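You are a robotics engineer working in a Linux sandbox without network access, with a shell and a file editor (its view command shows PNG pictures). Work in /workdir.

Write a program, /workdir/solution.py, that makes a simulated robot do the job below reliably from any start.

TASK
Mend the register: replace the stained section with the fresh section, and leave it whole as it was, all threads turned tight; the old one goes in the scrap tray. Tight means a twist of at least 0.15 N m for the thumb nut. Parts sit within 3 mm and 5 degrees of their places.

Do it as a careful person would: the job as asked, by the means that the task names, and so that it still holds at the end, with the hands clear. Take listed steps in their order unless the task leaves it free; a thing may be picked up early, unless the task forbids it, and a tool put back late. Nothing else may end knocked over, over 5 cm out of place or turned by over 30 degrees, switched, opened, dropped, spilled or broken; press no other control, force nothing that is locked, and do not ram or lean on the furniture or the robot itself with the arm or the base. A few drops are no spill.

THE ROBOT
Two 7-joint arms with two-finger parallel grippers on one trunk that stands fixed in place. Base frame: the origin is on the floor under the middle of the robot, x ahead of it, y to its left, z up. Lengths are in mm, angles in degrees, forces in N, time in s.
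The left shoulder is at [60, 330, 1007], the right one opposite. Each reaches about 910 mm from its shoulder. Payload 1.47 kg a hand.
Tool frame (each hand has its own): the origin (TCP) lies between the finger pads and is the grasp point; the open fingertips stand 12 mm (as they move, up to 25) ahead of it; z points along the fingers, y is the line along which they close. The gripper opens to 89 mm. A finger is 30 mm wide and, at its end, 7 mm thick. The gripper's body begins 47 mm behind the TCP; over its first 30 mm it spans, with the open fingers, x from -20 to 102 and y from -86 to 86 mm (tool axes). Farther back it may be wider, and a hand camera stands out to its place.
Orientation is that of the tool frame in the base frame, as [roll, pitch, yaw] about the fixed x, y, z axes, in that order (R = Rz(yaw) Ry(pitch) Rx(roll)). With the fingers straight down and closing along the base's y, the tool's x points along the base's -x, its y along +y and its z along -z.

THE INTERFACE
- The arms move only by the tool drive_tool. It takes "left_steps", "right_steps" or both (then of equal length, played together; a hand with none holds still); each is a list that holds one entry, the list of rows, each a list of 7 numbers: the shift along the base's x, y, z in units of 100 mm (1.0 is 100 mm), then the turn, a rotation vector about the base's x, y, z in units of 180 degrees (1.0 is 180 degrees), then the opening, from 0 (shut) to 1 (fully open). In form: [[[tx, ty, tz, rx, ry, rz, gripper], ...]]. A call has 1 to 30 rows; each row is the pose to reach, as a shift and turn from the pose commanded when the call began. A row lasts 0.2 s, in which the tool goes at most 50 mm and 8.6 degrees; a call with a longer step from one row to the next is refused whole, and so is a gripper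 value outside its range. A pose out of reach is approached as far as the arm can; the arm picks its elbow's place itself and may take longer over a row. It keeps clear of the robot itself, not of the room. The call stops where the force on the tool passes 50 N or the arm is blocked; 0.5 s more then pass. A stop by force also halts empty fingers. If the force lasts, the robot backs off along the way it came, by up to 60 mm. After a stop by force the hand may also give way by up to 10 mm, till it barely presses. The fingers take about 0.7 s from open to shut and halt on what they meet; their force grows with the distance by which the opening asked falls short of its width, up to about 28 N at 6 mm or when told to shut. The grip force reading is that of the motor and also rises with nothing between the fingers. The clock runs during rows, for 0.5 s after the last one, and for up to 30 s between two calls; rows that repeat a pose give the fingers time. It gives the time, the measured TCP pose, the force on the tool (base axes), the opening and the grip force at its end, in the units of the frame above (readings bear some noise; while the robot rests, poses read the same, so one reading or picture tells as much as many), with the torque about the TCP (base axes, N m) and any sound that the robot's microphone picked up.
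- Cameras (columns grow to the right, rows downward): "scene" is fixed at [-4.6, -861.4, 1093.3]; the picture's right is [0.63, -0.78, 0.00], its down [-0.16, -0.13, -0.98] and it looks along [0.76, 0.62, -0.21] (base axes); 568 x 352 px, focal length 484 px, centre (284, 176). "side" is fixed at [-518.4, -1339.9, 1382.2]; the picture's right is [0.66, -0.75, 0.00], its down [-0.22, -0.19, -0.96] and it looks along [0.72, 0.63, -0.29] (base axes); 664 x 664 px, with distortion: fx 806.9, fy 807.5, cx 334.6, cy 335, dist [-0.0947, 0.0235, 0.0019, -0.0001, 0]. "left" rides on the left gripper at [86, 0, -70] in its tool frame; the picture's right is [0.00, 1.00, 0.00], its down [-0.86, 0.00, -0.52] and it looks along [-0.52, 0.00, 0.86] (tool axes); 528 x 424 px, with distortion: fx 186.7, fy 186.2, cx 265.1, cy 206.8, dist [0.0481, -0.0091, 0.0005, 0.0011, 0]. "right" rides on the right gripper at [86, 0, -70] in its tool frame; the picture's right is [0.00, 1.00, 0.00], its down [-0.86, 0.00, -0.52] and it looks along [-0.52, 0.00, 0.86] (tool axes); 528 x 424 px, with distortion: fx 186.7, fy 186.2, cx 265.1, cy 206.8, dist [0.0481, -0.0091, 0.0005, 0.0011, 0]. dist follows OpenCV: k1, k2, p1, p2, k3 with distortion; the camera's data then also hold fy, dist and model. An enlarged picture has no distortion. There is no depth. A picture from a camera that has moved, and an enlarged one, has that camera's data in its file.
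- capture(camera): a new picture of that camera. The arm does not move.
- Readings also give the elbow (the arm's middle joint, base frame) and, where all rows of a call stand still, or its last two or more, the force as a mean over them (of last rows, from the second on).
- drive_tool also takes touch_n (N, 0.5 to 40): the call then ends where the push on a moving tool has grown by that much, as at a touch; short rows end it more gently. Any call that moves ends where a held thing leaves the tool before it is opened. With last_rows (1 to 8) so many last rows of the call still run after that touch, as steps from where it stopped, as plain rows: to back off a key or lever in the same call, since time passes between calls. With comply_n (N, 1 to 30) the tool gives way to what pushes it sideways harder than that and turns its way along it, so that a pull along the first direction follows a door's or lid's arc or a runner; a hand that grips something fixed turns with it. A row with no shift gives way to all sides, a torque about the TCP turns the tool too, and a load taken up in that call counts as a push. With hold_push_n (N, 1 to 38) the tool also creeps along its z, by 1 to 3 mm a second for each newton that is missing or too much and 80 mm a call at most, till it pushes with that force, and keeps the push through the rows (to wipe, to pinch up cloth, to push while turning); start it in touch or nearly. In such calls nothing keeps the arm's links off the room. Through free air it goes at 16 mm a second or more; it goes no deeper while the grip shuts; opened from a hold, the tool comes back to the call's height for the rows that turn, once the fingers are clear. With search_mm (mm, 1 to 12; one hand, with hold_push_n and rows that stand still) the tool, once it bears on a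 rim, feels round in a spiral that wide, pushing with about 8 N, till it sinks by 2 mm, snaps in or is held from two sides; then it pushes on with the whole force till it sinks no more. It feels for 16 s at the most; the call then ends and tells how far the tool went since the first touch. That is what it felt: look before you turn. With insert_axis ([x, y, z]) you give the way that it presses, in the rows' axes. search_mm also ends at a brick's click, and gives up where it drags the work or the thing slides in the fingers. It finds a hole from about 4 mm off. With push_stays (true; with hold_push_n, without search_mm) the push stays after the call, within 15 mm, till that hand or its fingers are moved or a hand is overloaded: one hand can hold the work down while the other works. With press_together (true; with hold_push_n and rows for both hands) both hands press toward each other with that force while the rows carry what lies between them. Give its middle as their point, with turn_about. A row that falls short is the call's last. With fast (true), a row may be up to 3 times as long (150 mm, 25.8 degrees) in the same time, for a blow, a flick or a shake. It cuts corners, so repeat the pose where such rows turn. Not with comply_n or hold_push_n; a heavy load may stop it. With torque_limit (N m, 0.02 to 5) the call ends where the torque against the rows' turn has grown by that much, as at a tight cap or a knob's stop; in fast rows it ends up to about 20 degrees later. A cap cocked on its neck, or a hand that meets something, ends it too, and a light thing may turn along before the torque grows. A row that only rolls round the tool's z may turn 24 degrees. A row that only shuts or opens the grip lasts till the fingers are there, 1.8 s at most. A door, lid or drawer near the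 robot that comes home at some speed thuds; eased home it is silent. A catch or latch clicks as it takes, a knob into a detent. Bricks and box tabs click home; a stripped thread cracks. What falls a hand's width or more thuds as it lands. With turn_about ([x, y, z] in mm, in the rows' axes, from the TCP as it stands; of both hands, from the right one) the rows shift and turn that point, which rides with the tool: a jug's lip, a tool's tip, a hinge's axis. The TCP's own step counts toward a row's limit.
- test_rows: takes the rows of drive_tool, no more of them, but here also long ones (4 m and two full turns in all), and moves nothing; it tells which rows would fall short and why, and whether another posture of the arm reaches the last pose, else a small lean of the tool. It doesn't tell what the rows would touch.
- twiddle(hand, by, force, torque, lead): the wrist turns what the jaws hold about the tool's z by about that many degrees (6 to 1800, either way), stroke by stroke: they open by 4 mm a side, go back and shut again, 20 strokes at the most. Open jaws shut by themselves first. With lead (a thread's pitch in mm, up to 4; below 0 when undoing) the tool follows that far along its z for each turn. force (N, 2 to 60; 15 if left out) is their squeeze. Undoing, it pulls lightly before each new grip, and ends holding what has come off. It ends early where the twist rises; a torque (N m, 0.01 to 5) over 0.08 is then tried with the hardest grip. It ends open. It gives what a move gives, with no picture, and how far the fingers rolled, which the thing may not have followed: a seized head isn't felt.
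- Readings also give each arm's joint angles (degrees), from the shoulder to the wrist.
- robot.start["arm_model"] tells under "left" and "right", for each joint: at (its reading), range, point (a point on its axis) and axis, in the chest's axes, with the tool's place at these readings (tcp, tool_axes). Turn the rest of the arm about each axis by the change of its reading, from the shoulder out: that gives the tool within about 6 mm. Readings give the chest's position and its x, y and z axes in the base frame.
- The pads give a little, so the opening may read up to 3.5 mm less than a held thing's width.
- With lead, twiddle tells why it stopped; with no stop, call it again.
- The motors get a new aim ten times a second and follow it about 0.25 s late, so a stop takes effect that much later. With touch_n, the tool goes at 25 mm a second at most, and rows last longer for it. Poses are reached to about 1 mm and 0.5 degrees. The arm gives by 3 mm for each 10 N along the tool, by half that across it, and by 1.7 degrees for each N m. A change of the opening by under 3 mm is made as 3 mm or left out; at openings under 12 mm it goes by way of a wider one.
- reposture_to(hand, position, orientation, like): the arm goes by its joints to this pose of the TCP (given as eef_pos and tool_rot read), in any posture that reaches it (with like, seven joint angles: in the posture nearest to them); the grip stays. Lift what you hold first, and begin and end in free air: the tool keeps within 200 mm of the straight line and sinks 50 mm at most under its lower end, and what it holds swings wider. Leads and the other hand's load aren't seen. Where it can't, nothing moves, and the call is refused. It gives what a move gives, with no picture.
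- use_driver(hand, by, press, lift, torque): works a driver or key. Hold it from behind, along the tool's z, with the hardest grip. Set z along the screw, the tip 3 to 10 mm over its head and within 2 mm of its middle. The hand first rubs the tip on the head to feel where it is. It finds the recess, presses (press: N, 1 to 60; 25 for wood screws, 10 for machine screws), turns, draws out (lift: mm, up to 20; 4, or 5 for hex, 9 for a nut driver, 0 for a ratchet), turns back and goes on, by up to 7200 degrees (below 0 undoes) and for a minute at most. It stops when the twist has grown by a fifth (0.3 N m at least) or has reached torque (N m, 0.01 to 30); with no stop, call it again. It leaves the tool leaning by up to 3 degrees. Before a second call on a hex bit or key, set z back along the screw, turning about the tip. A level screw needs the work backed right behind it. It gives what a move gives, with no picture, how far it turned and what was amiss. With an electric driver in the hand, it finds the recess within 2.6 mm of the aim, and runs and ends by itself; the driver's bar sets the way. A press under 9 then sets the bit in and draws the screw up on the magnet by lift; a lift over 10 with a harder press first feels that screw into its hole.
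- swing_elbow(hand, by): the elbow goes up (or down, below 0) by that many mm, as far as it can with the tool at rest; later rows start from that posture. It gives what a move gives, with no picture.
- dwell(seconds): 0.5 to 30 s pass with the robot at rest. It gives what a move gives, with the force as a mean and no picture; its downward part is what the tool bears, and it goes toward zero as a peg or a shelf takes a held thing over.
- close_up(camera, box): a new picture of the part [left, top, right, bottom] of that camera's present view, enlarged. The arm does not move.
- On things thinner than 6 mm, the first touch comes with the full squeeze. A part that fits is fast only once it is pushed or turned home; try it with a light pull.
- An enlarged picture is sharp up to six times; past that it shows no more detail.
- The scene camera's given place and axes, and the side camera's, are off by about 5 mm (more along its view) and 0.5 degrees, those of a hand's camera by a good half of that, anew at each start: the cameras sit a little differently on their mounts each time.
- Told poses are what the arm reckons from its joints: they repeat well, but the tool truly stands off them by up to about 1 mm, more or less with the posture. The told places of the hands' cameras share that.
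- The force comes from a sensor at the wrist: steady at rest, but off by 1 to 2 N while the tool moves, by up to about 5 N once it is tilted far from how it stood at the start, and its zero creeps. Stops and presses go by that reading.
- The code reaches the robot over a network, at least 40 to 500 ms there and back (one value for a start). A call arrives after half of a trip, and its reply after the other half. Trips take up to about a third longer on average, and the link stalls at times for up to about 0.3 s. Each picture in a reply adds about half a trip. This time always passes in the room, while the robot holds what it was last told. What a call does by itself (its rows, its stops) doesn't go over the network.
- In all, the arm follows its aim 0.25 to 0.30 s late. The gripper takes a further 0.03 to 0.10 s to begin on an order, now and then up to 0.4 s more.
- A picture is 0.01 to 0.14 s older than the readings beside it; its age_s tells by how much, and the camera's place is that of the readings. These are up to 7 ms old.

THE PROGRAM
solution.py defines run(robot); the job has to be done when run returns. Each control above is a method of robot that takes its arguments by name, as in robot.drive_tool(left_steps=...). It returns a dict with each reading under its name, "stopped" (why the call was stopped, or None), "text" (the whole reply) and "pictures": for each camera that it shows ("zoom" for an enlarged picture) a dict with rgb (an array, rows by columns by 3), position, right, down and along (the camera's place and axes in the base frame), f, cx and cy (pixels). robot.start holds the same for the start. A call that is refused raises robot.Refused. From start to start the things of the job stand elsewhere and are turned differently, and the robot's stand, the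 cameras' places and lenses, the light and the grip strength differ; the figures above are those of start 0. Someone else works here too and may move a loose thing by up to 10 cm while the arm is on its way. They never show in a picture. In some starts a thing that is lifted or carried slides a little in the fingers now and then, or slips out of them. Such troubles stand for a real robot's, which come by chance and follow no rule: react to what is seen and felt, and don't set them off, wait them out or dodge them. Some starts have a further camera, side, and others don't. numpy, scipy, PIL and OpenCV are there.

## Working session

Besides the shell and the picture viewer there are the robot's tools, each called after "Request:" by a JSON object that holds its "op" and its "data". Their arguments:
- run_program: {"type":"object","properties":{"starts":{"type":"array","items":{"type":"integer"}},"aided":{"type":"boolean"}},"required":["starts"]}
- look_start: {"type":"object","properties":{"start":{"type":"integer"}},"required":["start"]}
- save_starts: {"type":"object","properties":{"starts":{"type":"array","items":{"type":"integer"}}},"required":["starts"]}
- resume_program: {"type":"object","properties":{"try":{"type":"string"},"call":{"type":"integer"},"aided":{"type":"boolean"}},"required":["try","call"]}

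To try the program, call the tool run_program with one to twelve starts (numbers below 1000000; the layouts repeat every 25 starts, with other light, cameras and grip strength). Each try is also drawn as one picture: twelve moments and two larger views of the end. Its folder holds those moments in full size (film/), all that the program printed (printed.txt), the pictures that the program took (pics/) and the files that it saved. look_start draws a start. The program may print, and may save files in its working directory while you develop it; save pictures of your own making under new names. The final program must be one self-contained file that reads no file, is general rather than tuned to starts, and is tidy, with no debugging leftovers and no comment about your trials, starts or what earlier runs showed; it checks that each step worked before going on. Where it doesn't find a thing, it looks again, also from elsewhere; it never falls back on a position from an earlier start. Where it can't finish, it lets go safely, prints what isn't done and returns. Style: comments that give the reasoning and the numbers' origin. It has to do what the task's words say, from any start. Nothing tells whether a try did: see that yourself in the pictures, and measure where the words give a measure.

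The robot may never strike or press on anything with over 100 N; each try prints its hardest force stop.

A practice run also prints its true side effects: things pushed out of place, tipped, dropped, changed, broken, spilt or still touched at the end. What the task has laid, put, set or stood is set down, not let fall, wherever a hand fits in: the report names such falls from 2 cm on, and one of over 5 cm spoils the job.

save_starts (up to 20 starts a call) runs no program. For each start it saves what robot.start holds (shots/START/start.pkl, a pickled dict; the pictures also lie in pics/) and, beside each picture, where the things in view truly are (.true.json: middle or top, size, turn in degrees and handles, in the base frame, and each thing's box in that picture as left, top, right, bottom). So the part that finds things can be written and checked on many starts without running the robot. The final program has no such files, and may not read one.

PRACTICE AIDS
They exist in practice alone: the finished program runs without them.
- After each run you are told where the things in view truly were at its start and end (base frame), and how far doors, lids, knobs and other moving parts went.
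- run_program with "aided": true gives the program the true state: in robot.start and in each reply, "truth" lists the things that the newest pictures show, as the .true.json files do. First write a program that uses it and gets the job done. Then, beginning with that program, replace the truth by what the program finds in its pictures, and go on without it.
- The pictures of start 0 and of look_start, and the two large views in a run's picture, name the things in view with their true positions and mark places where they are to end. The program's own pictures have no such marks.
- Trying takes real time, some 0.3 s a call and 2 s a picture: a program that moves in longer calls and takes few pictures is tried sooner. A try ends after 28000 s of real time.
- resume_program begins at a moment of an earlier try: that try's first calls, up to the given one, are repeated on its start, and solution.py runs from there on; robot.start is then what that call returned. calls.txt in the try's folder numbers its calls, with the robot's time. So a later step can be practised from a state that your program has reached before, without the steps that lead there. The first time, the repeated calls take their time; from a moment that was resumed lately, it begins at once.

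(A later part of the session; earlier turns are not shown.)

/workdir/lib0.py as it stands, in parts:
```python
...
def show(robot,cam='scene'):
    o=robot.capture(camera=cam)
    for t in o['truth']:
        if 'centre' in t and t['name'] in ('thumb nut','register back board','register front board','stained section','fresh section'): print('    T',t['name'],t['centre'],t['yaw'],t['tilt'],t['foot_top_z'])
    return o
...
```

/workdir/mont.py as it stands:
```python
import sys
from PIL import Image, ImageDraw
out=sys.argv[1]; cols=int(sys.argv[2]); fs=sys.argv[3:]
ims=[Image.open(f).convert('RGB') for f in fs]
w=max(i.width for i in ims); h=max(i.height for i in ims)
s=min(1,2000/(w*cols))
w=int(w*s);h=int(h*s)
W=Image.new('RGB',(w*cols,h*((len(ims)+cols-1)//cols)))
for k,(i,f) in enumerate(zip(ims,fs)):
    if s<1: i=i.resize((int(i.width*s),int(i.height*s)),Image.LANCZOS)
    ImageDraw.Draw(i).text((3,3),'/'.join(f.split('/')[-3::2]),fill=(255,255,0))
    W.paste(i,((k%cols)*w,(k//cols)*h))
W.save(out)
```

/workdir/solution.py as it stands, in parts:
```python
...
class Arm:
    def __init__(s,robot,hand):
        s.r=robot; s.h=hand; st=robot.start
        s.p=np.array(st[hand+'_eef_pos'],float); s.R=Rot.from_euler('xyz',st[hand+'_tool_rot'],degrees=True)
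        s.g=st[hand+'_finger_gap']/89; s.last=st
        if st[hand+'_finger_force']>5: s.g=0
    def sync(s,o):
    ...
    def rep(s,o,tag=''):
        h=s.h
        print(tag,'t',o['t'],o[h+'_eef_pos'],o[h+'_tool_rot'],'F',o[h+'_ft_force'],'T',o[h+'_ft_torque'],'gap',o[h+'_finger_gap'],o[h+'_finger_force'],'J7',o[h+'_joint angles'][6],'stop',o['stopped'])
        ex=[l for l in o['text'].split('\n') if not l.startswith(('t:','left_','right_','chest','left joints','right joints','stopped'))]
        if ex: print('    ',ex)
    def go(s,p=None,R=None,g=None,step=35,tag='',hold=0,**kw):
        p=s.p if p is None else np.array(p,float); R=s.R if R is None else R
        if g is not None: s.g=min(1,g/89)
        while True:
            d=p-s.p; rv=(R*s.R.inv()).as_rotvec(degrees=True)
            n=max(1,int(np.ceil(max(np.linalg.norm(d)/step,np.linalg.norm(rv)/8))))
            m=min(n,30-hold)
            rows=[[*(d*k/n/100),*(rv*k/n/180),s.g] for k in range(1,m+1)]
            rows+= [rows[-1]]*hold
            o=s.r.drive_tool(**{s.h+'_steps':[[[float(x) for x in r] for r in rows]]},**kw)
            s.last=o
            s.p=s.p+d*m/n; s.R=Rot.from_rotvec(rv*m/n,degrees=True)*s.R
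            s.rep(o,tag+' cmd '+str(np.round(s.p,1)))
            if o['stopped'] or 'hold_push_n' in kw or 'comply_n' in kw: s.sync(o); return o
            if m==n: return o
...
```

```bash
cd /workdir; d=$(ls -d runs/* | tail -1); grep -vE "^(open|back|shut)" $d/printed.txt | sed 's/stop None//; s/register //' | cut -c1-200 | head -n -22
```

```text
 cmd [588.6  50.4 858.6] t 378.0 [588.3, 50.5, 859.0] [-179.9, 0.0, 129.9] F [0.1, 0.0, -0.1] T [0.02, 0.01, 0.0] gap 22.1 27.8 J7 126.4 
fine cmd [588.9  50.4 858.6] t 378.9 [588.3, 50.6, 858.7] [180.0, 0.0, 129.9] F [0.1, 0.0, -0.1] T [0.02, 0.01, 0.0] gap 22.1 28.0 J7 126.4 
fine cmd [589.2  50.4 858.6] t 379.7 [589.0, 50.1, 858.7] [180.0, 0.0, 129.9] F [-0.1, -0.2, -0.2] T [0.04, -0.02, 0.0] gap 22.1 27.8 J7 126.5 
fine cmd [589.5  50.4 858.6] t 380.5 [589.0, 50.3, 858.7] [180.0, 0.0, 129.9] F [-0.1, -0.2, -0.2] T [0.04, -0.03, 0.0] gap 22.1 28.1 J7 126.4 
fine cmd [589.8  50.4 858.6] t 381.4 [589.0, 50.2, 858.7] [180.0, 0.0, 129.9] F [-0.1, -0.2, -0.2] T [0.05, -0.03, 0.0] gap 22.1 27.7 J7 126.4 
fine cmd [589.8  50.4 858.6] t 382.2 [589.0, 50.2, 858.7] [180.0, 0.0, 129.9] F [-0.2, -0.1, -0.1] T [0.03, -0.03, 0.0] gap 22.1 27.8 J7 126.4 
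fine cmd [589.2  50.4 858.6] t 383.0 [589.0, 50.2, 858.7] [180.0, 0.0, 129.9] F [-0.1, -0.2, -0.2] T [0.04, -0.03, 0.0] gap 22.1 28.1 J7 126.4 
fine cmd [588.6  50.4 858.6] t 383.9 [588.2, 50.9, 858.5] [-180.0, 0.0, 130.0] F [-0.3, -0.1, -0.2] T [0.03, -0.04, 0.0] gap 22.1 27.5 J7 126.4 
fine cmd [588.6  50.9 858.6] t 384.7 [588.3, 50.7, 858.6] [-180.0, 0.0, 129.9] F [-0.3, -0.1, -0.3] T [0.03, -0.04, 0.01] gap 22.1 27.9 J7 126.4 
fine cmd [588.6  51.4 858.6] t 385.5 [588.8, 51.8, 858.3] [-180.0, 0.0, 129.9] F [-0.1, 0.0, -0.1] T [0.01, -0.02, 0.02] gap 22.1 28.2 J7 126.3 
fine cmd [588.6  50.4 858.6] t 386.4 [588.4, 50.8, 859.3] [-180.0, 0.0, 129.9] F [0.0, 0.2, -0.1] T [-0.02, -0.01, 0.0] gap 22.1 27.9 J7 126.4 
fine cmd [588.6  50.4 858.1] t 387.3 [588.6, 50.8, 858.4] [-180.0, 0.0, 129.9] F [0.0, 0.0, -0.2] T [0.02, -0.01, 0.0] gap 22.1 27.6 J7 126.4 
fine cmd [588.6  50.4 857.6] t 388.1 [588.5, 50.8, 858.5] [-180.0, 0.0, 129.9] F [-0.1, 0.0, -0.3] T [0.01, -0.02, 0.0] gap 22.1 27.4 J7 126.4 
fine cmd [588.6  50.4 854.6] t 388.9 [588.8, 50.8, 855.0] [-180.0, 0.0, 130.0] F [0.2, 0.1, -0.3] T [0.0, 0.03, 0.0] gap 22.1 27.8 J7 126.3 
fine cmd [588.6  50.4 857.6] t 389.8 [588.5, 50.6, 858.0] [-179.9, 0.0, 129.9] F [0.2, -0.1, -0.1] T [0.03, 0.02, 0.0] gap 22.1 28.6 J7 126.4 
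fine cmd [588.6  50.4 854.6] t 390.6 [588.5, 50.8, 854.5] [-180.0, 0.0, 129.9] F [0.0, 0.0, 0.0] T [0.01, 0.0, 0.01] gap 22.1 27.8 J7 126.3 
fine cmd [588.6  50.4 857.6] t 391.4 [588.6, 50.6, 857.7] [-179.9, 0.0, 129.9] F [0.1, -0.2, -0.1] T [0.05, 0.01, 0.01] gap 22.1 27.5 J7 126.4 
 cmd [589.8  50.4 852.6] t 392.3 [589.2, 50.9, 852.7] [-180.0, 0.0, 130.0] F [0.0, -0.4, -0.4] T [0.07, -0.01, 0.0] gap 22.1 28.0 J7 126.3 
lower cmd [589.8  50.4 839.6] t 394.4 [589.5, 51.1, 842.3] [-179.9, 0.0, 129.9] F [0.2, -0.4, 0.6] T [0.06, 0.0, 0.02] gap 22.1 27.4 J7 126.0 stop stopped in row 7 (left hand): the force on the tool c
dwell t 395.5 [589.4, 51.1, 842.3] [-179.9, 0.0, 129.9] F [0.3, -0.4, 0.6] T [0.04, 0.01, 0.02] gap 22.1 28.2 J7 126.0 
    T back board [622.0, 4.0, 788.0] -39.0 0
    T thumb nut [589.0, 51.0, 820.0] 108.0 0
push cmd [589.5  51.1 842.3] t 396.9 [589.8, 51.1, 842.3] [-179.9, 0.0, 129.9] F [-3.1, 0.9, 4.4] T [0.06, 0.06, 0.0] gap 22.1 28.0 J7 126.1 
dwell t 398.0 [589.9, 51.0, 842.3] [-179.9, 0.0, 129.9] F [-2.6, 0.8, 4.4] T [0.05, 0.07, -0.01] gap 22.1 27.5 J7 126.1 
    T back board [622.0, 4.0, 788.0] -39.0 0
    T thumb nut [589.0, 51.0, 820.0] 108.0 0
roll t 401.4 [590.4, 50.7, 842.1] [-179.8, 0.2, -140.0] F [0.4, 2.1, 1.3] T [0.13, -0.07, 0.01] gap 22.1 27.5 J7 -120.0 
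dwell t 402.5 [590.4, 50.6, 842.1] [-179.8, 0.2, -139.9] F [0.7, 2.4, 2.3] T [0.12, -0.08, -0.01] gap 22.1 28.2 J7 -119.9 
    T back board [623.0, 4.0, 788.0] -39.0 0
    T thumb nut [590.0, 51.0, 819.0] -162.0 0
     ['left hand out of reach, approached as far as the arm can: row 8 (row 8: joint 7 at its end (1 is at the shoulder); short by 0.0 mm and 5.0 degrees)']
roll t 412.5 [588.6, 50.0, 839.9] [-179.7, -0.1, -85.1] F [-0.1, -0.2, 0.0] T [0.0, 0.03, 0.0] gap 22.3 27.9 J7 -92.1 
dwell t 413.6 [588.6, 50.0, 839.9] [-179.7, 0.0, -85.0] F [0.1, -0.1, 0.0] T [0.01, 0.04, -0.01] gap 22.3 27.4 J7 -91.9 
    T back board [622.0, 4.0, 788.0] -38.0 0
    T thumb nut [589.0, 50.0, 819.0] -18.0 0
roll t 423.3 [588.6, 49.9, 838.7] [-179.8, 0.1, -85.2] F [-0.4, 0.6, 3.3] T [0.07, -0.02, 0.03] gap 22.1 27.2 J7 -92.2 
dwell t 424.4 [588.7, 49.8, 838.7] [-179.8, 0.1, -85.2] F [-0.5, 0.5, 3.5] T [0.06, -0.02, 0.03] gap 22.1 27.6 J7 -92.2 
    T back board [622.0, 4.0, 788.0] -38.0 0
    T thumb nut [588.0, 50.0, 818.0] 72.0 0
roll t 433.3 [588.8, 50.0, 837.1] [-179.8, 0.1, -85.3] F [-0.4, -0.8, 4.0] T [0.06, -0.02, 0.03] gap 22.1 28.0 J7 -92.4 
dwell t 434.4 [588.9, 50.0, 837.1] [-179.8, 0.1, -85.4] F [-0.3, -0.4, 3.7] T [0.07, -0.02, 0.03] gap 22.1 28.1 J7 -92.5 
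    T back board [622.0, 3.0, 788.0] -38.0 0
    T thumb nut [589.0, 50.0, 817.0] 162.0 0
roll t 443.0 [589.0, 50.0, 835.8] [-179.8, -0.1, -85.3] F [-0.6, -1.7, 1.0] T [-0.02, -0.02, 0.0] gap 22.3 28.2 J7 -92.6 
dwell t 444.1 [589.1, 50.1, 835.8] [-179.8, 0.0, -85.1] F [-0.9, -1.3, 0.5] T [-0.01, 0.0, -0.01] gap 22.3 27.8 J7 -92.4 
    T back board [622.0, 4.0, 788.0] -38.0 0
    T thumb nut [589.0, 51.0, 816.0] -108.0 0
roll t 453.0 [589.0, 49.9, 834.3] [-179.8, -0.1, -85.3] F [0.3, -0.2, 3.3] T [0.04, 0.0, 0.02] gap 22.3 27.6 J7 -92.8 
dwell t 454.1 [589.0, 49.9, 834.3] [-179.8, -0.1, -85.3] F [0.2, -0.1, 3.3] T [0.04, 0.01, 0.01] gap 22.1 28.0 J7 -92.8 
    T back board [622.0, 4.0, 788.0] -38.0 0
    T thumb nut [589.0, 50.0, 816.0] -18.0 0
roll t 461.0 [589.1, 49.9, 834.2] [-179.9, 0.2, 128.5] F [0.6, -0.2, 1.2] T [0.05, -0.03, -0.03] gap 22.1 27.8 J7 118.9 stop stopped in row 4 (left hand): the torque grew by the amount asked; the comm
dwell t 462.0 [589.0, 49.9, 834.2] [-179.9, 0.2, 128.5] F [0.0, -0.1, 0.7] T [0.02, -0.02, -0.02] gap 22.1 27.6 J7 118.9 
    T back board [622.0, 3.0, 788.0] -38.0 0
    T thumb nut [589.0, 49.0, 815.0] -74.0 0
push cmd [589.1  49.9 834.2] t 463.9 [589.5, 50.0, 834.1] [-179.9, 0.3, 128.5] F [-6.1, 1.1, 17.7] T [0.04, 0.26, -0.04] gap 22.1 27.8 J7 118.9 
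dwell t 464.9 [589.8, 50.0, 834.2] [-179.9, 0.3, 128.5] F [-5.2, 0.9, 17.4] T [0.03, 0.25, -0.05] gap 22.1 27.7 J7 118.9 
    T back board [623.0, 3.0, 788.0] -38.0 0
    T thumb nut [590.0, 49.0, 815.0] -74.0 0
tight t 466.0 [590.1, 50.1, 834.2] [180.0, 0.5, 122.6] F [-3.9, -0.2, 17.2] T [0.05, 0.31, 0.12] gap 22.1 27.4 J7 113.0 
dwell t 467.1 [590.3, 50.2, 834.2] [-180.0, 0.6, 122.5] F [-3.1, -0.1, 16.9] T [0.06, 0.3, 0.06] gap 22.1 28.2 J7 112.8 
    T back board [624.0, 3.0, 788.0] -38.0 0
    T thumb nut [590.0, 49.0, 815.0] -80.0 0
tight t 468.1 [590.7, 50.0, 834.1] [180.0, 0.5, 117.0] F [-3.2, 1.1, 16.5] T [0.09, 0.29, 0.13] gap 22.1 27.9 J7 107.5 
dwell t 469.2 [590.9, 50.0, 834.1] [180.0, 0.5, 116.9] F [-2.4, 1.0, 16.5] T [0.06, 0.31, 0.1] gap 22.1 28.1 J7 107.4 
    T back board [624.0, 3.0, 788.0] -38.0 0
    T thumb nut [591.0, 49.0, 815.0] -86.0 0
tight t 470.2 [591.1, 50.0, 834.1] [179.9, 0.6, 111.1] F [-0.4, -0.5, 16.1] T [0.1, 0.28, 0.15] gap 22.1 27.8 J7 101.4 
dwell t 471.3 [591.1, 50.0, 834.1] [179.9, 0.6, 111.0] F [-0.3, -0.6, 16.3] T [0.08, 0.29, 0.12] gap 22.1 28.2 J7 101.3 
    T back board [624.0, 3.0, 788.0] -39.0 0
    T thumb nut [591.0, 49.0, 815.0] -92.0 0
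tight t 472.4 [591.2, 50.1, 834.1] [179.9, 0.6, 105.1] F [-0.7, -0.3, 16.0] T [0.06, 0.3, 0.17] gap 22.1 27.7 J7 95.5 
dwell t 473.4 [591.4, 50.2, 833.9] [179.9, 0.7, 105.0] F [-0.2, -0.1, 15.7] T [0.04, 0.31, 0.13] gap 22.1 27.9 J7 95.4 
    T back board [624.0, 3.0, 788.0] -39.0 0
    T thumb nut [591.0, 49.0, 815.0] -98.0 0
tight t 474.5 [591.5, 50.2, 833.9] [179.9, 0.6, 98.9] F [-0.1, -0.5, 16.0] T [0.08, 0.32, 0.19] gap 22.1 28.1 J7 89.4 
dwell t 475.6 [591.5, 50.2, 833.9] [179.9, 0.6, 98.8] F [0.0, -0.6, 15.8] T [0.1, 0.32, 0.15] gap 22.1 27.8 J7 89.3 
    T back board [624.0, 2.0, 788.0] -39.0 0
    T thumb nut [591.0, 50.0, 815.0] -104.0 0
tight t 476.8 [591.7, 50.2, 833.9] [179.9, 0.6, 93.1] F [-0.7, -0.4, 16.1] T [-0.08, 0.11, 0.24] gap 22.1 27.3 J7 83.7 
dwell t 477.9 [591.7, 50.3, 833.9] [179.9, 0.6, 93.0] F [-0.6, -0.3, 16.1] T [-0.03, 0.14, 0.19] gap 22.1 28.0 J7 83.6 
    T back board [624.0, 2.0, 788.0] -39.0 0
    T thumb nut [591.0, 50.0, 815.0] -110.0 0
tight t 478.9 [591.8, 50.3, 833.9] [179.8, 0.6, 87.2] F [-0.2, -0.6, 16.0] T [0.1, 0.34, 0.19] gap 22.1 28.4 J7 77.7 
dwell t 480.0 [591.9, 50.3, 833.9] [179.8, 0.6, 87.1] F [0.0, -0.5, 16.0] T [0.09, 0.34, 0.16] gap 22.1 27.8 J7 77.6 
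```

```bash
cd /workdir; mkdir -p src; python3 - <<'EOF'
import pickle,numpy as np
for i in range(25):
    s=pickle.load(open(f'shots/{i}/start.pkl','rb'))
    out=[]
    for h,sd in (('left',1),('right',-1)):
        p=s[h+'_eef_pos']; az=np.degrees(np.arctan2(p[1]-330*sd,p[0]-60))
        out.append((round(-sd*az),s[h+'_joint angles'][6],s[h+'_joint angles'][2]))
    print(i,out,end='; ')
EOF
cat > src/motion.py <<'EOF'
import numpy as np, cv2
from scipy.spatial.transform import Rotation as Rot

UP = np.array([0.0, 0.0, 1.0])
FINGERS_DOWN = Rot.from_euler("xyz", [180, 0, 180], degrees=True)
FULL_GAP = 89.0


def heading(angle):
    a = np.radians(angle)
    return np.array([np.cos(a), np.sin(a), 0.0])


def wrap(angle, period=360.0):
    return (angle + period / 2) % period - period / 2


def at(xy, z):
    return np.array([xy[0], xy[1], z], float)


def tip_length(gap):
    return float(np.interp(gap, [0, 24, 32, 55, 65, 89], [25.0, 25.7, 25.3, 22.5, 20.6, 12.5]))


class Arm:
    def __init__(self, robot, name):
        self.robot, self.name = robot, name
        self.side = 1 if name == "left" else -1
        start = robot.start
        self.shoulder = np.array(start["chest position"]) + [60.0, 330.0 * self.side, 0.0]
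        self.note(start)
        self.p, self.R = self.tcp, self.tool
        self.aim_gap = self.gap if start[name + "_finger_force"] < 5 else 0.0
        y = self.tool.apply([0, 1, 0])
        yaw = np.degrees(np.arctan2(-y[0], y[1]))
        guess = self.azimuth(self.p) + self.side * (start[name + "_joint angles"][6] + 190)
        self.yaw = guess + wrap(yaw - guess)
        self.lean = (self.R * self.orientation(self.yaw, np.zeros(3)).inv()).as_rotvec(degrees=True)

    def note(self, reply):
        n = self.name
        self.reply = reply
        self.tcp = np.array(reply[n + "_eef_pos"], float)
        self.tool = Rot.from_euler("xyz", reply[n + "_tool_rot"], degrees=True)
        self.force = np.array(reply[n + "_ft_force"], float)
        self.torque = np.array(reply[n + "_ft_torque"], float)
        self.gap = reply[n + "_finger_gap"]

    @staticmethod
    def orientation(yaw, lean):
        return Rot.from_rotvec(lean, degrees=True) * Rot.from_euler("z", yaw, degrees=True) * FINGERS_DOWN

    def azimuth(self, p):
        return np.degrees(np.arctan2(p[1] - self.shoulder[1], p[0] - self.shoulder[0]))

    def span(self, p):
        p = np.asarray(p, float)
        return np.hypot(p[..., 0] - self.shoulder[0], p[..., 1] - self.shoulder[1])

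    def yaw_at(self, p, twist):
        return self.azimuth(p) + self.side * twist

    def twist_at(self, p, yaw):
        return (self.side * (yaw - self.azimuth(p)) - 20) % 360 + 20

    def outward(self, p, angle):
        return -angle * heading(self.azimuth(p) + 90)

    def lean_needed(self, p, limit=638):
        for angle in range(0, 61):
            s, c = np.sin(np.radians(angle)), np.cos(np.radians(angle))
            if np.hypot(self.span(p) - 247 * s - 76 * c, p[2] + 247 * c - 76 * s - self.shoulder[2]) <= limit:
                return angle
        return 90

    def play(self, poses, tag='', **options):
        rows = []
        for p, yaw, lean, gap in poses:
            turn = (self.orientation(yaw, lean) * self.R.inv()).as_rotvec(degrees=True)
            rows.append([float(v) for v in (*(p - self.p) / 100, *turn / 180, min(1.0, gap / FULL_GAP))])
        reply = self.robot.drive_tool(**{self.name + "_steps": [rows]}, **options)
        self.note(reply)
        self.p, self.yaw, self.lean, self.aim_gap = poses[-1]
        self.R = self.orientation(self.yaw, self.lean)
        ex=[l for l in reply['text'].split('\n') if not l.startswith(('t:','left_','right_','chest','left joints','right joints','stopped'))]
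        print(self.name[0],tag,'t',reply['t'],np.round(self.p,1),round(self.yaw),'err',np.round(self.tcp-self.p,1),np.round((self.tool*self.R.inv()).as_rotvec(degrees=True),1),'F',self.force,'T',self.torque,'g',self.gap,'J7',reply[self.name+'_joint angles'][6],(reply['stopped'] or '')[:17],ex or '')
        if reply["stopped"] or "hold_push_n" in options or "out of reach" in reply["text"]:
            self.p, self.R = self.tcp, self.tool
        return reply["stopped"]

    def move(self, p=None, yaw=None, lean=None, gap=None, step=45.0, rest=0, **options):
        p = self.p if p is None else np.array(p, float)
        yaw = self.yaw if yaw is None else yaw
        lean = self.lean if lean is None else lean + np.zeros(3)
        gap = self.aim_gap if gap is None else gap
        tilt = np.linalg.norm(lean - self.lean)
        n = int(np.ceil(max(np.linalg.norm(p - self.p) / step, tilt / 7.0, 1)))
        room = np.sqrt(max((7.5 * n) ** 2 - tilt ** 2, 0)) * 0.9
        mid = self.yaw + np.clip(yaw - self.yaw, -room, room)
        poses = [(self.p + (p - self.p) * s, self.yaw + (mid - self.yaw) * s, self.lean + (lean - self.lean) * s, gap)
                 for s in np.arange(1, n + 1) / n]
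        m = int(np.ceil(abs(yaw - mid) / 23.0))
        poses += [(p, mid + (yaw - mid) * (k + 1) / m, lean, gap) for k in range(m)]
        poses += poses[-1:] * rest
        for k in range(0, len(poses), 30):
            stop = self.play(poses[k:k + 30], **options)
            if stop:
                return stop
        return None
EOF
cat > src/dev.py <<'EOF'
def truth(o):
    T={}
    for t in o['truth']: T.setdefault(t['name'],[]).append(t)
    return T
def show(robot,names,cam='scene'):
    o=robot.capture(camera=cam)
    for t in o['truth']:
        if 'centre' in t and t['name'] in names: print('    T',t['name'],t['centre'],t['yaw'],t['tilt'])
    return o
EOF
cat src/motion.py src/dev.py > solution.py; cat >> solution.py <<'EOF'
def run(robot):
    T=truth(robot.start)
    L=Arm(robot,'left'); R=Arm(robot,'right')
    R.move([540,-200,1030],-12,np.array([0,-14.,0]),89); L.move([540,110,1030],4,np.array([0,-14.,0]),89)
    robot.capture(camera='right'); robot.capture(camera='left')
    b=T['register front board'][0]; B=np.array(b['centre']); z0=b['foot_top_z'][1]-51.5
    A=min((L,R),key=lambda a:a.span(B)); O=R if A is L else L
    rest=lambda a:a.move([400,380*a.side,980],a.yaw_at([400,380*a.side],np.clip(a.side*(a.yaw-a.azimuth(a.p)),60,330)),0)
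    rest(O)
    for tw,h in ((50,135),(140,150),(230,135),(320,150)):
        yaw=A.yaw_at(B,tw); p=at(B,z0+h)+25*heading(yaw)
        A.move(p,yaw,A.outward(p,A.lean_needed(p)),89,rest=1,tag='cal')
        robot.close_up(camera=A.name,box=[88,0,440,283])
    F=np.array(T['fresh section'][0]['centre'])
    D=min((L,R),key=lambda a:a.span(F))
    if D is not A: rest(A)
    lean=D.outward(F,max(15,D.lean_needed(at(F,z0+60))))
    yaw=D.yaw_at(F,180)
    off=D.orientation(yaw,lean).apply([-15,0,25.5])
    top=at(F,z0+9)-off
    u=heading(D.azimuth(F))
    D.move(top+[0,0,110]-20*u,yaw,lean,24,tag='hover')
    show(robot,['fresh section'],D.name)
    D.move(top+10*UP,tag='near')
    D.move(top-10*UP,step=3,touch_n=2,tag='touch')
    D.move(D.p-1.5*UP,tag='press',rest=1)
    D.move(D.p-25*u,step=5,tag='drag')
    show(robot,['fresh section'],D.name)
    D.move(D.p-30*u,step=5,hold_push_n=5,insert_axis=[0,0,-1],tag='drag2')
    D.move(D.p+60*UP)
    show(robot,['fresh section'],D.name)
EOF
```

```text
0 [(33, -146.8, 8.2), (13, -145.6, -35.5)]; 1 [(30, -137.7, -25.2), (25, -146.8, -35.5)]; 2 [(15, -154.9, -21.5), (39, -140.9, -0.4)]; 3 [(30, -137.5, -25.3), (24, -146.4, -37.9)]; 4 [(8, -139.9, -63.2), (28, -151.0, -8.7)]; 5 [(21, -143.7, -40.8), (30, -138.7, -23.3)]; 6 [(20, -143.4, -41.0), (28, -150.0, -13.8)]; 7 [(17, -143.4, -39.0), (23, -146.2, -38.3)]; 8 [(32, -144.1, -9.3), (17, -132.7, -48.1)]; 9 [(25, -150.6, -21.8), (14, -138.6, -61.4)]; 10 [(22, -143.4, -44.1), (21, -146.2, -36.6)]; 11 [(26, -150.3, -19.4), (20, -132.8, -51.2)]; 12 [(27, -150.4, -18.0), (19, -132.4, -51.0)]; 13 [(23, -143.4, -44.7), (14, -145.4, -36.4)]; 14 [(28, -150.0, -17.9), (11, -142.2, -57.7)]; 15 [(16, -143.1, -39.3), (25, -146.6, -37.3)]; 16 [(29, -149.5, 15.9), (5, -142.9, -50.5)]; 17 [(6,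 -151.6, -28.6), (38, -141.1, -6.4)]; 18 [(35, -139.1, -19.3), (21, -146.1, -37.0)]; 19 [(35, -141.2, -13.4), (22, -146.5, -36.0)]; 20 [(9, -139.6, -63.5), (34, -139.7, -18.8)]; 21 [(17, -153.2, -23.9), (39, -141.3, -0.1)]; 22 [(36, -140.7, -12.8), (7, -147.2, -58.9)]; 23 [(28, -150.0, -18.1), (22, -146.0, -38.4)]; 24 [(38, -141.2, -5.6), (10, -146.2, -72.6)]; 
```

Request:
{"op": "run_program", "data": {"starts": [6,5,22,18], "aided": true}}

```text
start 6: the program ran to its end; ended at 26 s after 23 calls; force stops 0; side effects: none; picture: runs/009_start6/film.png
truly, at the start (base frame, mm): register back board middle [725.0, 126.0, 782.0], turned -40.0 degrees; blue section middle [725.0, 127.0, 764.0], turned -40.0 degrees; pink section middle [725.0, 127.0, 773.0], turned -40.0 degrees; yellow section middle [725.0, 127.0, 782.0], turned -40.0 degrees; fresh section middle [897.0, 280.0, 756.0], turned -107.0 degrees; register front board middle [725.0, 126.0, 799.0], turned -40.0 degrees; thumb nut middle [693.0, 174.0, 809.0], turned -40.0 degrees; thumb nut middle [777.0, 103.0, 809.0], turned -40.0 degrees; stained section middle [725.0, 127.0, 791.0], turned -40.0 degrees; scrap tray top [692.0, -171.0, 755.0], turned 175.0 degrees; scrap tray middle [692.0, -171.0, 764.0], turned 175.0 degrees
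truly, at the end (base frame, mm): register back board middle [725.0, 126.0, 782.0], turned -40.0 degrees; blue section middle [725.0, 127.0, 764.0], turned -40.0 degrees; pink section middle [725.0, 127.0, 773.0], turned -40.0 degrees; yellow section middle [725.0, 127.0, 782.0], turned -40.0 degrees; fresh section middle [841.0, 283.0, 756.0], turned -106.0 degrees; register front board middle [725.0, 126.0, 799.0], turned -40.0 degrees; thumb nut middle [693.0, 174.0, 809.0], turned -40.0 degrees; thumb nut middle [777.0, 103.0, 809.0], turned -40.0 degrees; stained section middle [725.0, 127.0, 791.0], turned -40.0 degrees; scrap tray top [692.0, -171.0, 755.0], turned 175.0 degrees; blue t-shirt middle [1121.0, 153.0, 784.0], its own corners (two of the hem, then the upper outer ends) [[1042.0, 141.0, 752.0], [1113.0, 156.0, 752.0], [1174.0, 57.0, 751.0], [1063.0, 226.0, 751.0]], the middle of its top edge [1210.0, 133.0, 759.0], 20% lying open; laundry basket middle [1118.0, 144.0, 797.0], turned -87.0 degrees; short work board middle [784.0, -35.0, 747.0], turned -86.0 degrees; blue miniature book middle [910.0, 304.0, 489.0], turned -87.0 degrees; green miniature book middle [913.0, 244.0, 489.0], turned -87.0 degrees; red miniature book middle [915.0, 184.0, 489.0], turned -87.0 degrees
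r  t 1.2 [ 540. -200. 1030.] -12 err [ 0.7 -0.3  0.3] [-0.1  0.4 -0.1] F [ 0.4  0.  -0.6] T [ 0.01  0.01 -0.01] g 88.8 J7 -147.1  
l  t 2.7 [ 540.  110. 1030.] 4 err [ 0.   0.2 -0.4] [ 0.2 -0.  -0.2] F [0. 0. 0.] T [0.   0.01 0.02] g 88.8 J7 -145.7  
r  t 5.1 [ 400. -380.  980.] -68 err [ 0.  -0.2 -0.5] [ 0.1  0.  -0. ] F [-0.6  0.2 -0.3] T [-0.03 -0.09  0.  ] g 88.8 J7 -110.4  
l cal t 7.2 [746.  139.6 886.5] 33 err [-0.1 -0.8  0. ] [-0.   0.1 -0.4] F [-0.1 -0.2  0.2] T [0.02 0.   0.01] g 88.8 J7 -142.9  
l cal t 9.2 [711.4 147.  901.5] 123 err [-0.7 -0.5  0.2] [ 0.1  0.1 -0.1] F [-0.2  0.  -0.1] T [ 0.   -0.03  0.  ] g 88.8 J7 -58.1  
l cal t 11.1 [704.  112.4 886.5] 213 err [-0.3 -0.1  0.1] [ 0.  0. -0.] F [-0.2  0.  -0.2] T [ 0.01 -0.04  0.01] g 88.8 J7 32.0  
l cal t 13.2 [738.6 105.  901.5] 303 err [-0.1 -0.8 -0.1] [-0.1 -0.  -0.2] F [-0.1  0.   0. ] T [ 0.   -0.01  0.01] g 88.8 J7 124.4  
l hover t 16.0 [874.7 281.3 900. ] 177 err [-0.3 -0.  -0.1] [ 0.3  0.1 -0.2] F [-0.6 -0.3 -0.3] T [ 0.02 -0.06  0.08] g 23.6 J7 -26.0  
    T fresh section [897.0, 280.0, 756.0] -107.0 0
l near t 18.1 [894.7 280.1 800. ] 177 err [ 0.3 -0.6  0.9] [ 0.2 -0.   0.1] F [-0.3 -0.3  0.2] T [0.02 0.   0.07] g 23.6 J7 -22.5  
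l touch t 19.9 [894.7 280.1 780. ] 177 err [ 0.6 -0.8  9.7] [0.2 0.1 0. ] F [-0.2 -0.4  0.7] T [0.   0.   0.05] g 23.6 J7 -22.2 stopped in row 6  
l press t 21.0 [895.3 279.3 788.2] 177 err [0.1 0.  1.4] [ 0.2 -0.   0. ] F [-0.3 -0.1  2.2] T [-0.02 -0.02  0.04] g 23.6 J7 -22.3  
l drag t 22.6 [870.3 280.8 788.2] 177 err [0.2 1.  1.3] [ 0.1 -0.3  0.1] F [1.5 0.3 3.4] T [ 0.   -0.02  0.07] g 23.6 J7 -31.6  
    T fresh section [873.0, 282.0, 756.0] -106.0 0
l drag2 t 24.5 [840.4 282.6 788.2] 177 err [0.2 0.3 1.4] [ 0.1 -0.4  0.1] F [ 0.8 -0.1  4.5] T [-0.02 -0.02  0.04] g 23.6 J7 -39.2  
l  t 26.3 [840.6 282.9 849.6] 177 err [-1.3  0.5 -4.4] [0.  0.3 0.1] F [-0.4 -0.1  0.1] T [ 0.01 -0.01  0.05] g 23.6 J7 -35.4  
    T fresh section [841.0, 283.0, 756.0] -106.0 6

start 5: the program ran to its end; ended at 32 s after 24 calls; force stops 0; side effects: none; picture: runs/009_start5/film.png
truly, at the start (base frame, mm): register back board middle [629.0, -17.0, 778.0], turned -115.0 degrees; blue section middle [629.0, -18.0, 760.0], turned -115.0 degrees; pink section middle [629.0, -18.0, 769.0], turned -115.0 degrees; yellow section middle [629.0, -18.0, 778.0], turned -115.0 degrees; fresh section middle [829.0, 64.0, 752.0], turned -102.0 degrees; register front board middle [629.0, -17.0, 795.0], turned -115.0 degrees; thumb nut middle [667.0, 26.0, 805.0], turned -115.0 degrees; thumb nut middle [619.0, -74.0, 805.0], turned -115.0 degrees; stained section middle [629.0, -18.0, 787.0], turned -115.0 degrees; scrap tray top [700.0, -228.0, 751.0], turned -60.0 degrees
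truly, at the end (base frame, mm): register back board middle [629.0, -17.0, 778.0], turned -115.0 degrees; blue section middle [629.0, -18.0, 760.0], turned -115.0 degrees; pink section middle [629.0, -18.0, 769.0], turned -115.0 degrees; yellow section middle [629.0, -18.0, 778.0], turned -115.0 degrees; fresh section middle [826.0, 65.0, 752.0], turned -101.0 degrees; register front board middle [629.0, -17.0, 795.0], turned -115.0 degrees; thumb nut middle [667.0, 26.0, 805.0], turned -115.0 degrees; thumb nut middle [619.0, -74.0, 805.0], turned -115.0 degrees; stained section middle [629.0, -18.0, 787.0], turned -115.0 degrees; scrap tray top [700.0, -228.0, 751.0], turned -60.0 degrees; short work board middle [699.0, -98.0, 743.0], turned -88.0 degrees; laundry basket middle [1037.0, 59.0, 793.0], turned -89.0 degrees; blue t-shirt middle [1041.0, 68.0, 781.0], its own corners (two of the hem, then the upper outer ends) [[961.0, 58.0, 748.0], [1033.0, 71.0, 748.0], [1091.0, -29.0, 748.0], [985.0, 143.0, 748.0]], the middle of its top edge [1129.0, 46.0, 755.0], 20% lying open; scrap tray middle [700.0, -228.0, 760.0], turned -60.0 degrees
r  t 1.7 [ 540. -200. 1030.] -12 err [ 0.1 -0.6  0.1] [-0.1  0.1  0. ] F [-0.8 -0.4  0. ] T [ 0.05 -0.14  0.01] g 88.8 J7 -144.5  
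l  t 3.3 [ 540.  110. 1030.] 4 err [-0.3  0.  -0.3] [0.2 0.2 0. ] F [-0.2 -0.3  0.1] T [ 0.04 -0.03  0.03] g 88.8 J7 -145.7  
l  t 6.0 [400. 380. 980.] 68 err [-0.1 -0.1 -0.3] [-0.1 -0.1  0. ] F [0.  0.3 0.3] T [-0.05 -0.01  0.  ] g 88.8 J7 -97.8  
r cal t 8.3 [652.3 -26.  882.5] -21 err [ 0.1 -0.1 -0.2] [ 0.  -0.   0.1] F [ 0.1 -0.1  0.4] T [0.02 0.02 0.  ] g 88.8 J7 -142.2  
r cal t 10.4 [620.  -40.3 897.5] -111 err [-0.3  0.2 -0.3] [ 0.2  0.2 -0. ] F [0.2 0.3 0.4] T [-0.03  0.01 -0.01] g 88.8 J7 -58.1  
r cal t 12.4 [605.7  -8.  882.5] -201 err [-0.2 -0.6 -0.7] [ 0.2  0.  -0.2] F [0.1 0.2 0. ] T [-0.03  0.    0.  ] g 88.8 J7 29.1  
r cal t 14.6 [638.    6.3 897.5] -291 err [-0.2  0.4 -0.5] [-0.1  0.   0.2] F [0.1 0.1 0.3] T [-0.02  0.01  0.01] g 88.8 J7 119.4  
r  t 18.5 [ 400. -380.  980.] -330 err [-0.2 -0.2 -0.2] [ 0.1 -0.2  0.2] F [0.2 0.5 0.1] T [-0.07  0.03  0.  ] g 88.8 J7 105.9  
l hover t 21.9 [812.3  69.8 896. ] 161 err [ 0.  -0.2 -0.1] [ 0.1  0.2 -0.1] F [-0.3  0.5  0.3] T [-0.05 -0.04  0.01] g 24.0 J7 -15.6  
    T fresh section [829.0, 64.0, 752.0] -102.0 0
l near t 24.2 [831.2  63.2 796. ] 161 err [ 0.7 -0.3  1.1] [ 0.   0.1 -0.2] F [-0.2  0.2  0.1] T [-0.03 -0.03  0.01] g 24.0 J7 -12.7  
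l touch t 26.0 [831.2  63.2 776. ] 161 err [ 0.6 -0.7  9.7] [ 0.1  0.2 -0.2] F [0.1 0.  0.8] T [0.02 0.03 0.03] g 24.0 J7 -12.6 stopped in row 6  
l press t 27.1 [831.8  62.5 784.2] 161 err [0.  0.  1.6] [-0.1 -0.4  0.3] F [0.1 0.5 2. ] T [ 0.   -0.04  0.02] g 24.0 J7 -12.7  
l drag t 28.8 [808.2  70.7 784.2] 161 err [-0.1 -0.1  1.4] [-0.2 -0.6  0.3] F [ 2.  -0.1  3.3] T [ 0.08 -0.03 -0.01] g 24.0 J7 -18.8  
    T fresh section [826.0, 65.0, 752.0] -101.0 0
l drag2 t 31.1 [779.8  80.5 784.2] 161 err [-0.8  0.6 -6.2] [-0.2 -0.3  0.3] F [0.1 0.4 0.3] T [-0.03  0.04  0.01] g 24.0 J7 -23.6  
l  t 32.1 [779.   81.1 838. ] 161 err [-0.3  0.2 -0.2] [ 0.1  0.3 -0.2] F [-0.2  0.3 -0.5] T [-0.04 -0.04  0.02] g 24.0 J7 -21.3  
    T fresh section [826.0, 65.0, 752.0] -101.0 0

start 22: the program ran to its end; ended at 40 s after 24 calls; force stops 0; side effects: none; picture: runs/009_start22/film.png
truly, at the start (base frame, mm): register back board middle [667.0, -44.0, 772.0], turned -86.0 degrees; blue section middle [668.0, -44.0, 753.0], turned -86.0 degrees; pink section middle [668.0, -44.0, 762.0], turned -86.0 degrees; yellow section middle [668.0, -44.0, 771.0], turned -86.0 degrees; fresh section middle [830.0, 22.0, 745.0], turned 20.0 degrees; register front board middle [667.0, -44.0, 789.0], turned -86.0 degrees; thumb nut middle [679.0, 12.0, 798.0], turned -86.0 degrees; thumb nut middle [688.0, -97.0, 798.0], turned -86.0 degrees; stained section middle [668.0, -44.0, 780.0], turned -86.0 degrees; scrap tray top [635.0, -292.0, 745.0], turned 118.0 degrees; scrap tray middle [635.0, -292.0, 753.0], turned 118.0 degrees; short work board middle [718.0, -165.0, 736.0], turned -95.0 degrees
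truly, at the end (base frame, mm): register back board middle [667.0, -44.0, 772.0], turned -86.0 degrees; blue section middle [668.0, -44.0, 753.0], turned -86.0 degrees; pink section middle [668.0, -44.0, 762.0], turned -86.0 degrees; yellow section middle [668.0, -44.0, 771.0], turned -86.0 degrees; fresh section middle [778.0, 44.0, 745.0], turned 23.0 degrees; register front board middle [667.0, -44.0, 789.0], turned -86.0 degrees; thumb nut middle [679.0, 12.0, 798.0], turned -86.0 degrees; thumb nut middle [688.0, -97.0, 798.0], turned -86.0 degrees; stained section middle [668.0, -44.0, 780.0], turned -86.0 degrees; scrap tray top [635.0, -292.0, 745.0], turned 118.0 degrees; short work board middle [718.0, -165.0, 736.0], turned -95.0 degrees; laundry basket middle [1068.0, -15.0, 787.0], turned -93.0 degrees; blue t-shirt middle [1073.0, -6.0, 774.0], its own corners (two of the hem, then the upper outer ends) [[993.0, -10.0, 741.0], [1065.0, -2.0, 741.0], [1116.0, -107.0, 741.0], [1023.0, 72.0, 741.0]], the middle of its top edge [1159.0, -35.0, 748.0], 20% lying open; scrap tray middle [635.0, -292.0, 753.0], turned 118.0 degrees
r  t 1.4 [ 540. -200. 1030.] -12 err [ 0.5 -0.3  0.4] [-0.   0.3 -0.2] F [ 0.4 -0.3 -0.1] T [0.02 0.05 0.01] g 88.9 J7 -135.1  
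l  t 3.3 [ 540.  110. 1030.] 4 err [ 0.2  1.2 -0.8] [-0.   0.4  0.1] F [ 0.1  0.1 -0.2] T [-0.02  0.01  0.  ] g 88.9 J7 -145.9  
l  t 7.2 [400. 380. 980.] 68 err [0.1 0.6 0. ] [-0.   0.2  0.2] F [ 0.4 -0.2 -0.2] T [0.02 0.05 0.01] g 88.9 J7 -108.2  
r cal t 10.0 [689.7 -54.5 876.5] -25 err [0.5 0.4 0. ] [ 0.   0.1 -0. ] F [0.4 0.2 0.1] T [-0.04  0.06  0.  ] g 88.9 J7 -145.9  
r cal t 12.9 [656.5 -66.7 891.5] -115 err [ 0.3  0.8 -0.2] [-0.1  0.  -0. ] F [0.2 0.5 0. ] T [-0.07  0.03  0.  ] g 88.9 J7 -63.6  
r cal t 15.7 [644.3 -33.5 876.5] -205 err [0.3 0.4 0.5] [ 0. -0. -0.] F [0.3 0.3 0. ] T [-0.06  0.04  0.  ] g 88.9 J7 26.6  
r cal t 18.5 [677.5 -21.3 891.5] -295 err [ 0.1  0.2 -0.4] [ 0.1 -0.  -0.1] F [ 0.2  0.1 -0.3] T [-0.02  0.05  0.01] g 88.9 J7 121.5  
r  t 22.5 [ 400. -380.  980.] -330 err [-0.6  0.2  0.3] [ 0.2 -0.3 -0.1] F [ 0.3  0.3 -0.1] T [-0.05  0.04  0.  ] g 88.9 J7 99.2  
l hover t 26.3 [811.2  29.5 890.1] 158 err [ 0.2 -0.1 -0.8] [0.  0.1 0.2] F [ 0.  -0.2  0.2] T [0.03 0.01 0.03] g 23.9 J7 -10.3  
    T fresh section [830.0, 22.0, 745.0] 20.0 0
l near t 28.6 [829.7  22.1 790.1] 158 err [ 0.2  0.7 -0.6] [0.  0.1 0.2] F [ 0.2 -0.2 -0.7] T [ 0.01 -0.01  0.02] g 23.9 J7 -8.7  
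l touch t 30.8 [829.7  22.1 770.1] 158 err [-0.   0.1  8.8] [0.  0.  0.1] F [ 0.3 -0.1  0.6] T [0.01 0.03 0.  ] g 23.7 J7 -8.7 stopped in row 6  
l press t 32.2 [829.7  22.2 777.4] 158 err [0.1 0.1 1.5] [-0.  -0.1  0.1] F [0.  0.2 1.8] T [0.02 0.03 0.01] g 23.9 J7 -8.7  
l drag t 34.1 [806.5  31.5 777.4] 158 err [ 0.3 -0.6  1.4] [-0.1 -0.3  0.1] F [ 1.7 -0.5  2.8] T [ 0.01  0.03 -0.01] g 23.7 J7 -12.7  
    T fresh section [807.0, 31.0, 745.0] 22.0 0
l drag2 t 37.2 [778.6  42.6 777.4] 158 err [1.  0.2 1.4] [-0.2 -0.5  0.1] F [ 2.4 -0.1  4.3] T [-0.01 -0.02  0.  ] g 23.7 J7 -15.9  
l  t 38.8 [779.6  42.8 838.8] 158 err [-1.4 -0.3 -4. ] [0.2 0.2 0.1] F [0.1 0.  0. ] T [ 0.    0.01 -0.01] g 23.9 J7 -13.8  
    T fresh section [778.0, 44.0, 745.0] 23.0 0

start 18: the program ran to its end; ended at 28 s after 24 calls; force stops 0; side effects: none; picture: runs/009_start18/film.png
truly, at the start (base frame, mm): register back board middle [707.0, -46.0, 771.0], turned -137.0 degrees; blue section middle [708.0, -46.0, 752.0], turned -137.0 degrees; pink section middle [708.0, -46.0, 761.0], turned -137.0 degrees; yellow section middle [708.0, -46.0, 770.0], turned -137.0 degrees; fresh section middle [721.0, 161.0, 744.0], turned 82.0 degrees; register front board middle [707.0, -46.0, 788.0], turned -137.0 degrees; thumb nut middle [758.0, -20.0, 797.0], turned -137.0 degrees; thumb nut middle [678.0, -95.0, 797.0], turned -137.0 degrees; stained section middle [708.0, -46.0, 779.0], turned -137.0 degrees; scrap tray top [761.0, -238.0, 744.0], turned -92.0 degrees
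truly, at the end (base frame, mm): register back board middle [707.0, -46.0, 771.0], turned -137.0 degrees; blue section middle [708.0, -46.0, 752.0], turned -137.0 degrees; pink section middle [708.0, -46.0, 761.0], turned -137.0 degrees; yellow section middle [708.0, -46.0, 770.0], turned -137.0 degrees; fresh section middle [672.0, 173.0, 744.0], turned 78.0 degrees; register front board middle [707.0, -46.0, 788.0], turned -137.0 degrees; thumb nut middle [758.0, -20.0, 797.0], turned -137.0 degrees; thumb nut middle [678.0, -95.0, 797.0], turned -137.0 degrees; stained section middle [708.0, -46.0, 779.0], turned -137.0 degrees; scrap tray top [761.0, -238.0, 744.0], turned -92.0 degrees; short work board middle [719.0, -6.0, 735.0], turned -92.0 degrees; laundry basket middle [1055.0, 35.0, 786.0], turned -94.0 degrees; blue t-shirt middle [1060.0, 44.0, 773.0], its own corners (two of the hem, then the upper outer ends) [[980.0, 42.0, 740.0], [1052.0, 48.0, 740.0], [1101.0, -58.0, 740.0], [1011.0, 124.0, 740.0]], the middle of its top edge [1145.0, 14.0, 747.0], 20% lying open; scrap tray middle [761.0, -238.0, 752.0], turned -92.0 degrees
r  t 1.2 [ 540. -200. 1030.] -12 err [-0.1 -0.7  0.4] [-0.2  0.3 -0.1] F [ 0.  -0.8  0.5] T [ 0.12 -0.01  0.04] g 88.7 J7 -143.1  
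l  t 2.7 [ 540.  110. 1030.] 4 err [ 0.5  0.3 -0.2] [-0.1  0.2  0.1] F [-0.1 -0.4 -0.3] T [ 0.04 -0.02  0.01] g 88.7 J7 -145.8  
l  t 5.2 [400. 380. 980.] 68 err [-0.2  0.1 -0.5] [-0.  0. -0.] F [ 0.5 -0.1 -0.2] T [0.   0.05 0.  ] g 88.7 J7 -105.6  
r cal t 7.5 [729.4 -57.1 875.5] -26 err [-0.3  0.4  0.4] [-0.   0.3 -0.1] F [-0.1  0.2  0.5] T [-0.02 -0.05  0.  ] g 88.7 J7 -141.2  
r cal t 9.4 [695.9 -68.4 890.5] -116 err [-0.4  0.2 -0.4] [ 0.1 -0.2 -0.3] F [-0.5 -0.3  0.1] T [ 0.04 -0.07 -0.01] g 88.7 J7 -55.5  
r cal t 11.3 [684.6 -34.9 875.5] -206 err [-0.5 -0.2 -0.1] [-0.  -0.1  0. ] F [-0.4 -0.2 -0.4] T [ 0.03 -0.06 -0.01] g 88.7 J7 34.7  
r cal t 13.2 [718.1 -23.6 890.5] -296 err [-0.3 -0.1  0.1] [0.1 0.  0.1] F [-0.8 -0.1  0. ] T [ 0.01 -0.13 -0.01] g 88.7 J7 125.0  
r  t 16.1 [ 400. -380.  980.] -330 err [-0.9 -0.1 -0.4] [ 0.4 -0.2  0.1] F [-0.5  0.   0.1] T [-0.01 -0.07 -0.02] g 88.7 J7 105.8  
l hover t 18.9 [709.3 164.  888. ] 166 err [ 0.  -0.4  0.5] [-0.1  0.1  0.2] F [ 0.1 -0.1 -0.4] T [ 0.01 -0.01  0.01] g 23.9 J7 -14.3  
    T fresh section [721.0, 161.0, 744.0] 82.0 0
l near t 20.3 [728.6 159.  788. ] 166 err [ 0.4 -0.  -0.2] [0.1 0.2 0.1] F [ 0.   0.2 -0.3] T [-0.04 -0.01 -0.01] g 23.9 J7 -17.7  
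l touch t 21.9 [728.6 159.  768. ] 166 err [-0.2 -0.6  9.3] [0.  0.2 0. ] F [-0.1  0.  -0.2] T [-0.02 -0.02  0.  ] g 23.9 J7 -18.0 stopped in row 5  
l press t 22.9 [728.4 158.4 775.8] 166 err [0.3 0.2 1.5] [ 0.   0.1 -0.1] F [0.  0.1 1.7] T [-0.04 -0.03  0.  ] g 23.9 J7 -18.0  
l drag t 24.7 [704.2 164.6 775.8] 166 err [1.4 0.2 1.4] [-0.  -0.2  0. ] F [ 1.8 -0.4  3.2] T [ 0.03  0.05 -0.02] g 23.9 J7 -19.6  
    T fresh section [700.0, 166.0, 744.0] 81.0 0
l drag2 t 26.6 [675.1 172.  775.8] 166 err [ 1.9 -0.   1.6] [-0.1 -0.3 -0.1] F [ 1.7 -0.6  4.1] T [ 0.05  0.04 -0.03] g 23.9 J7 -21.1  
l  t 27.6 [677.  172.  837.4] 166 err [-2.   0.1 -3.9] [ 0.   0.  -0.1] F [ 0.  -0.1  0. ] T [0.02 0.   0.  ] g 23.9 J7 -17.5  
    T fresh section [672.0, 173.0, 744.0] 78.0 0
```

```bash
cd /workdir; ls runs
```

```text
003_start1
004_start1
005_start1
006_start1
007_start1
008_start1
009_start18
009_start22
009_start5
009_start6
```

```bash
cd /workdir; ls runs/009_start6/pics/*.png | tr '\n' ' '; python3 mont.py view/m.png 6 $(for s in 6 5 22 18; do ls runs/009_start$s/pics/*.png | sed -n '5,10p'; done)
```

```text
runs/009_start6/pics/000_left.png runs/009_start6/pics/000_right.png runs/009_start6/pics/000_scene.png runs/009_start6/pics/000_side.png runs/009_start6/pics/003_right.png runs/009_start6/pics/004_left.png runs/009_start6/pics/008_zoom.png runs/009_start6/pics/010_zoom.png runs/009_start6/pics/013_zoom.png runs/009_start6/pics/015_zoom.png runs/009_start6/pics/017_left.png runs/009_start6/pics/023_left.png runs/009_start6/pics/027_left.png 
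```

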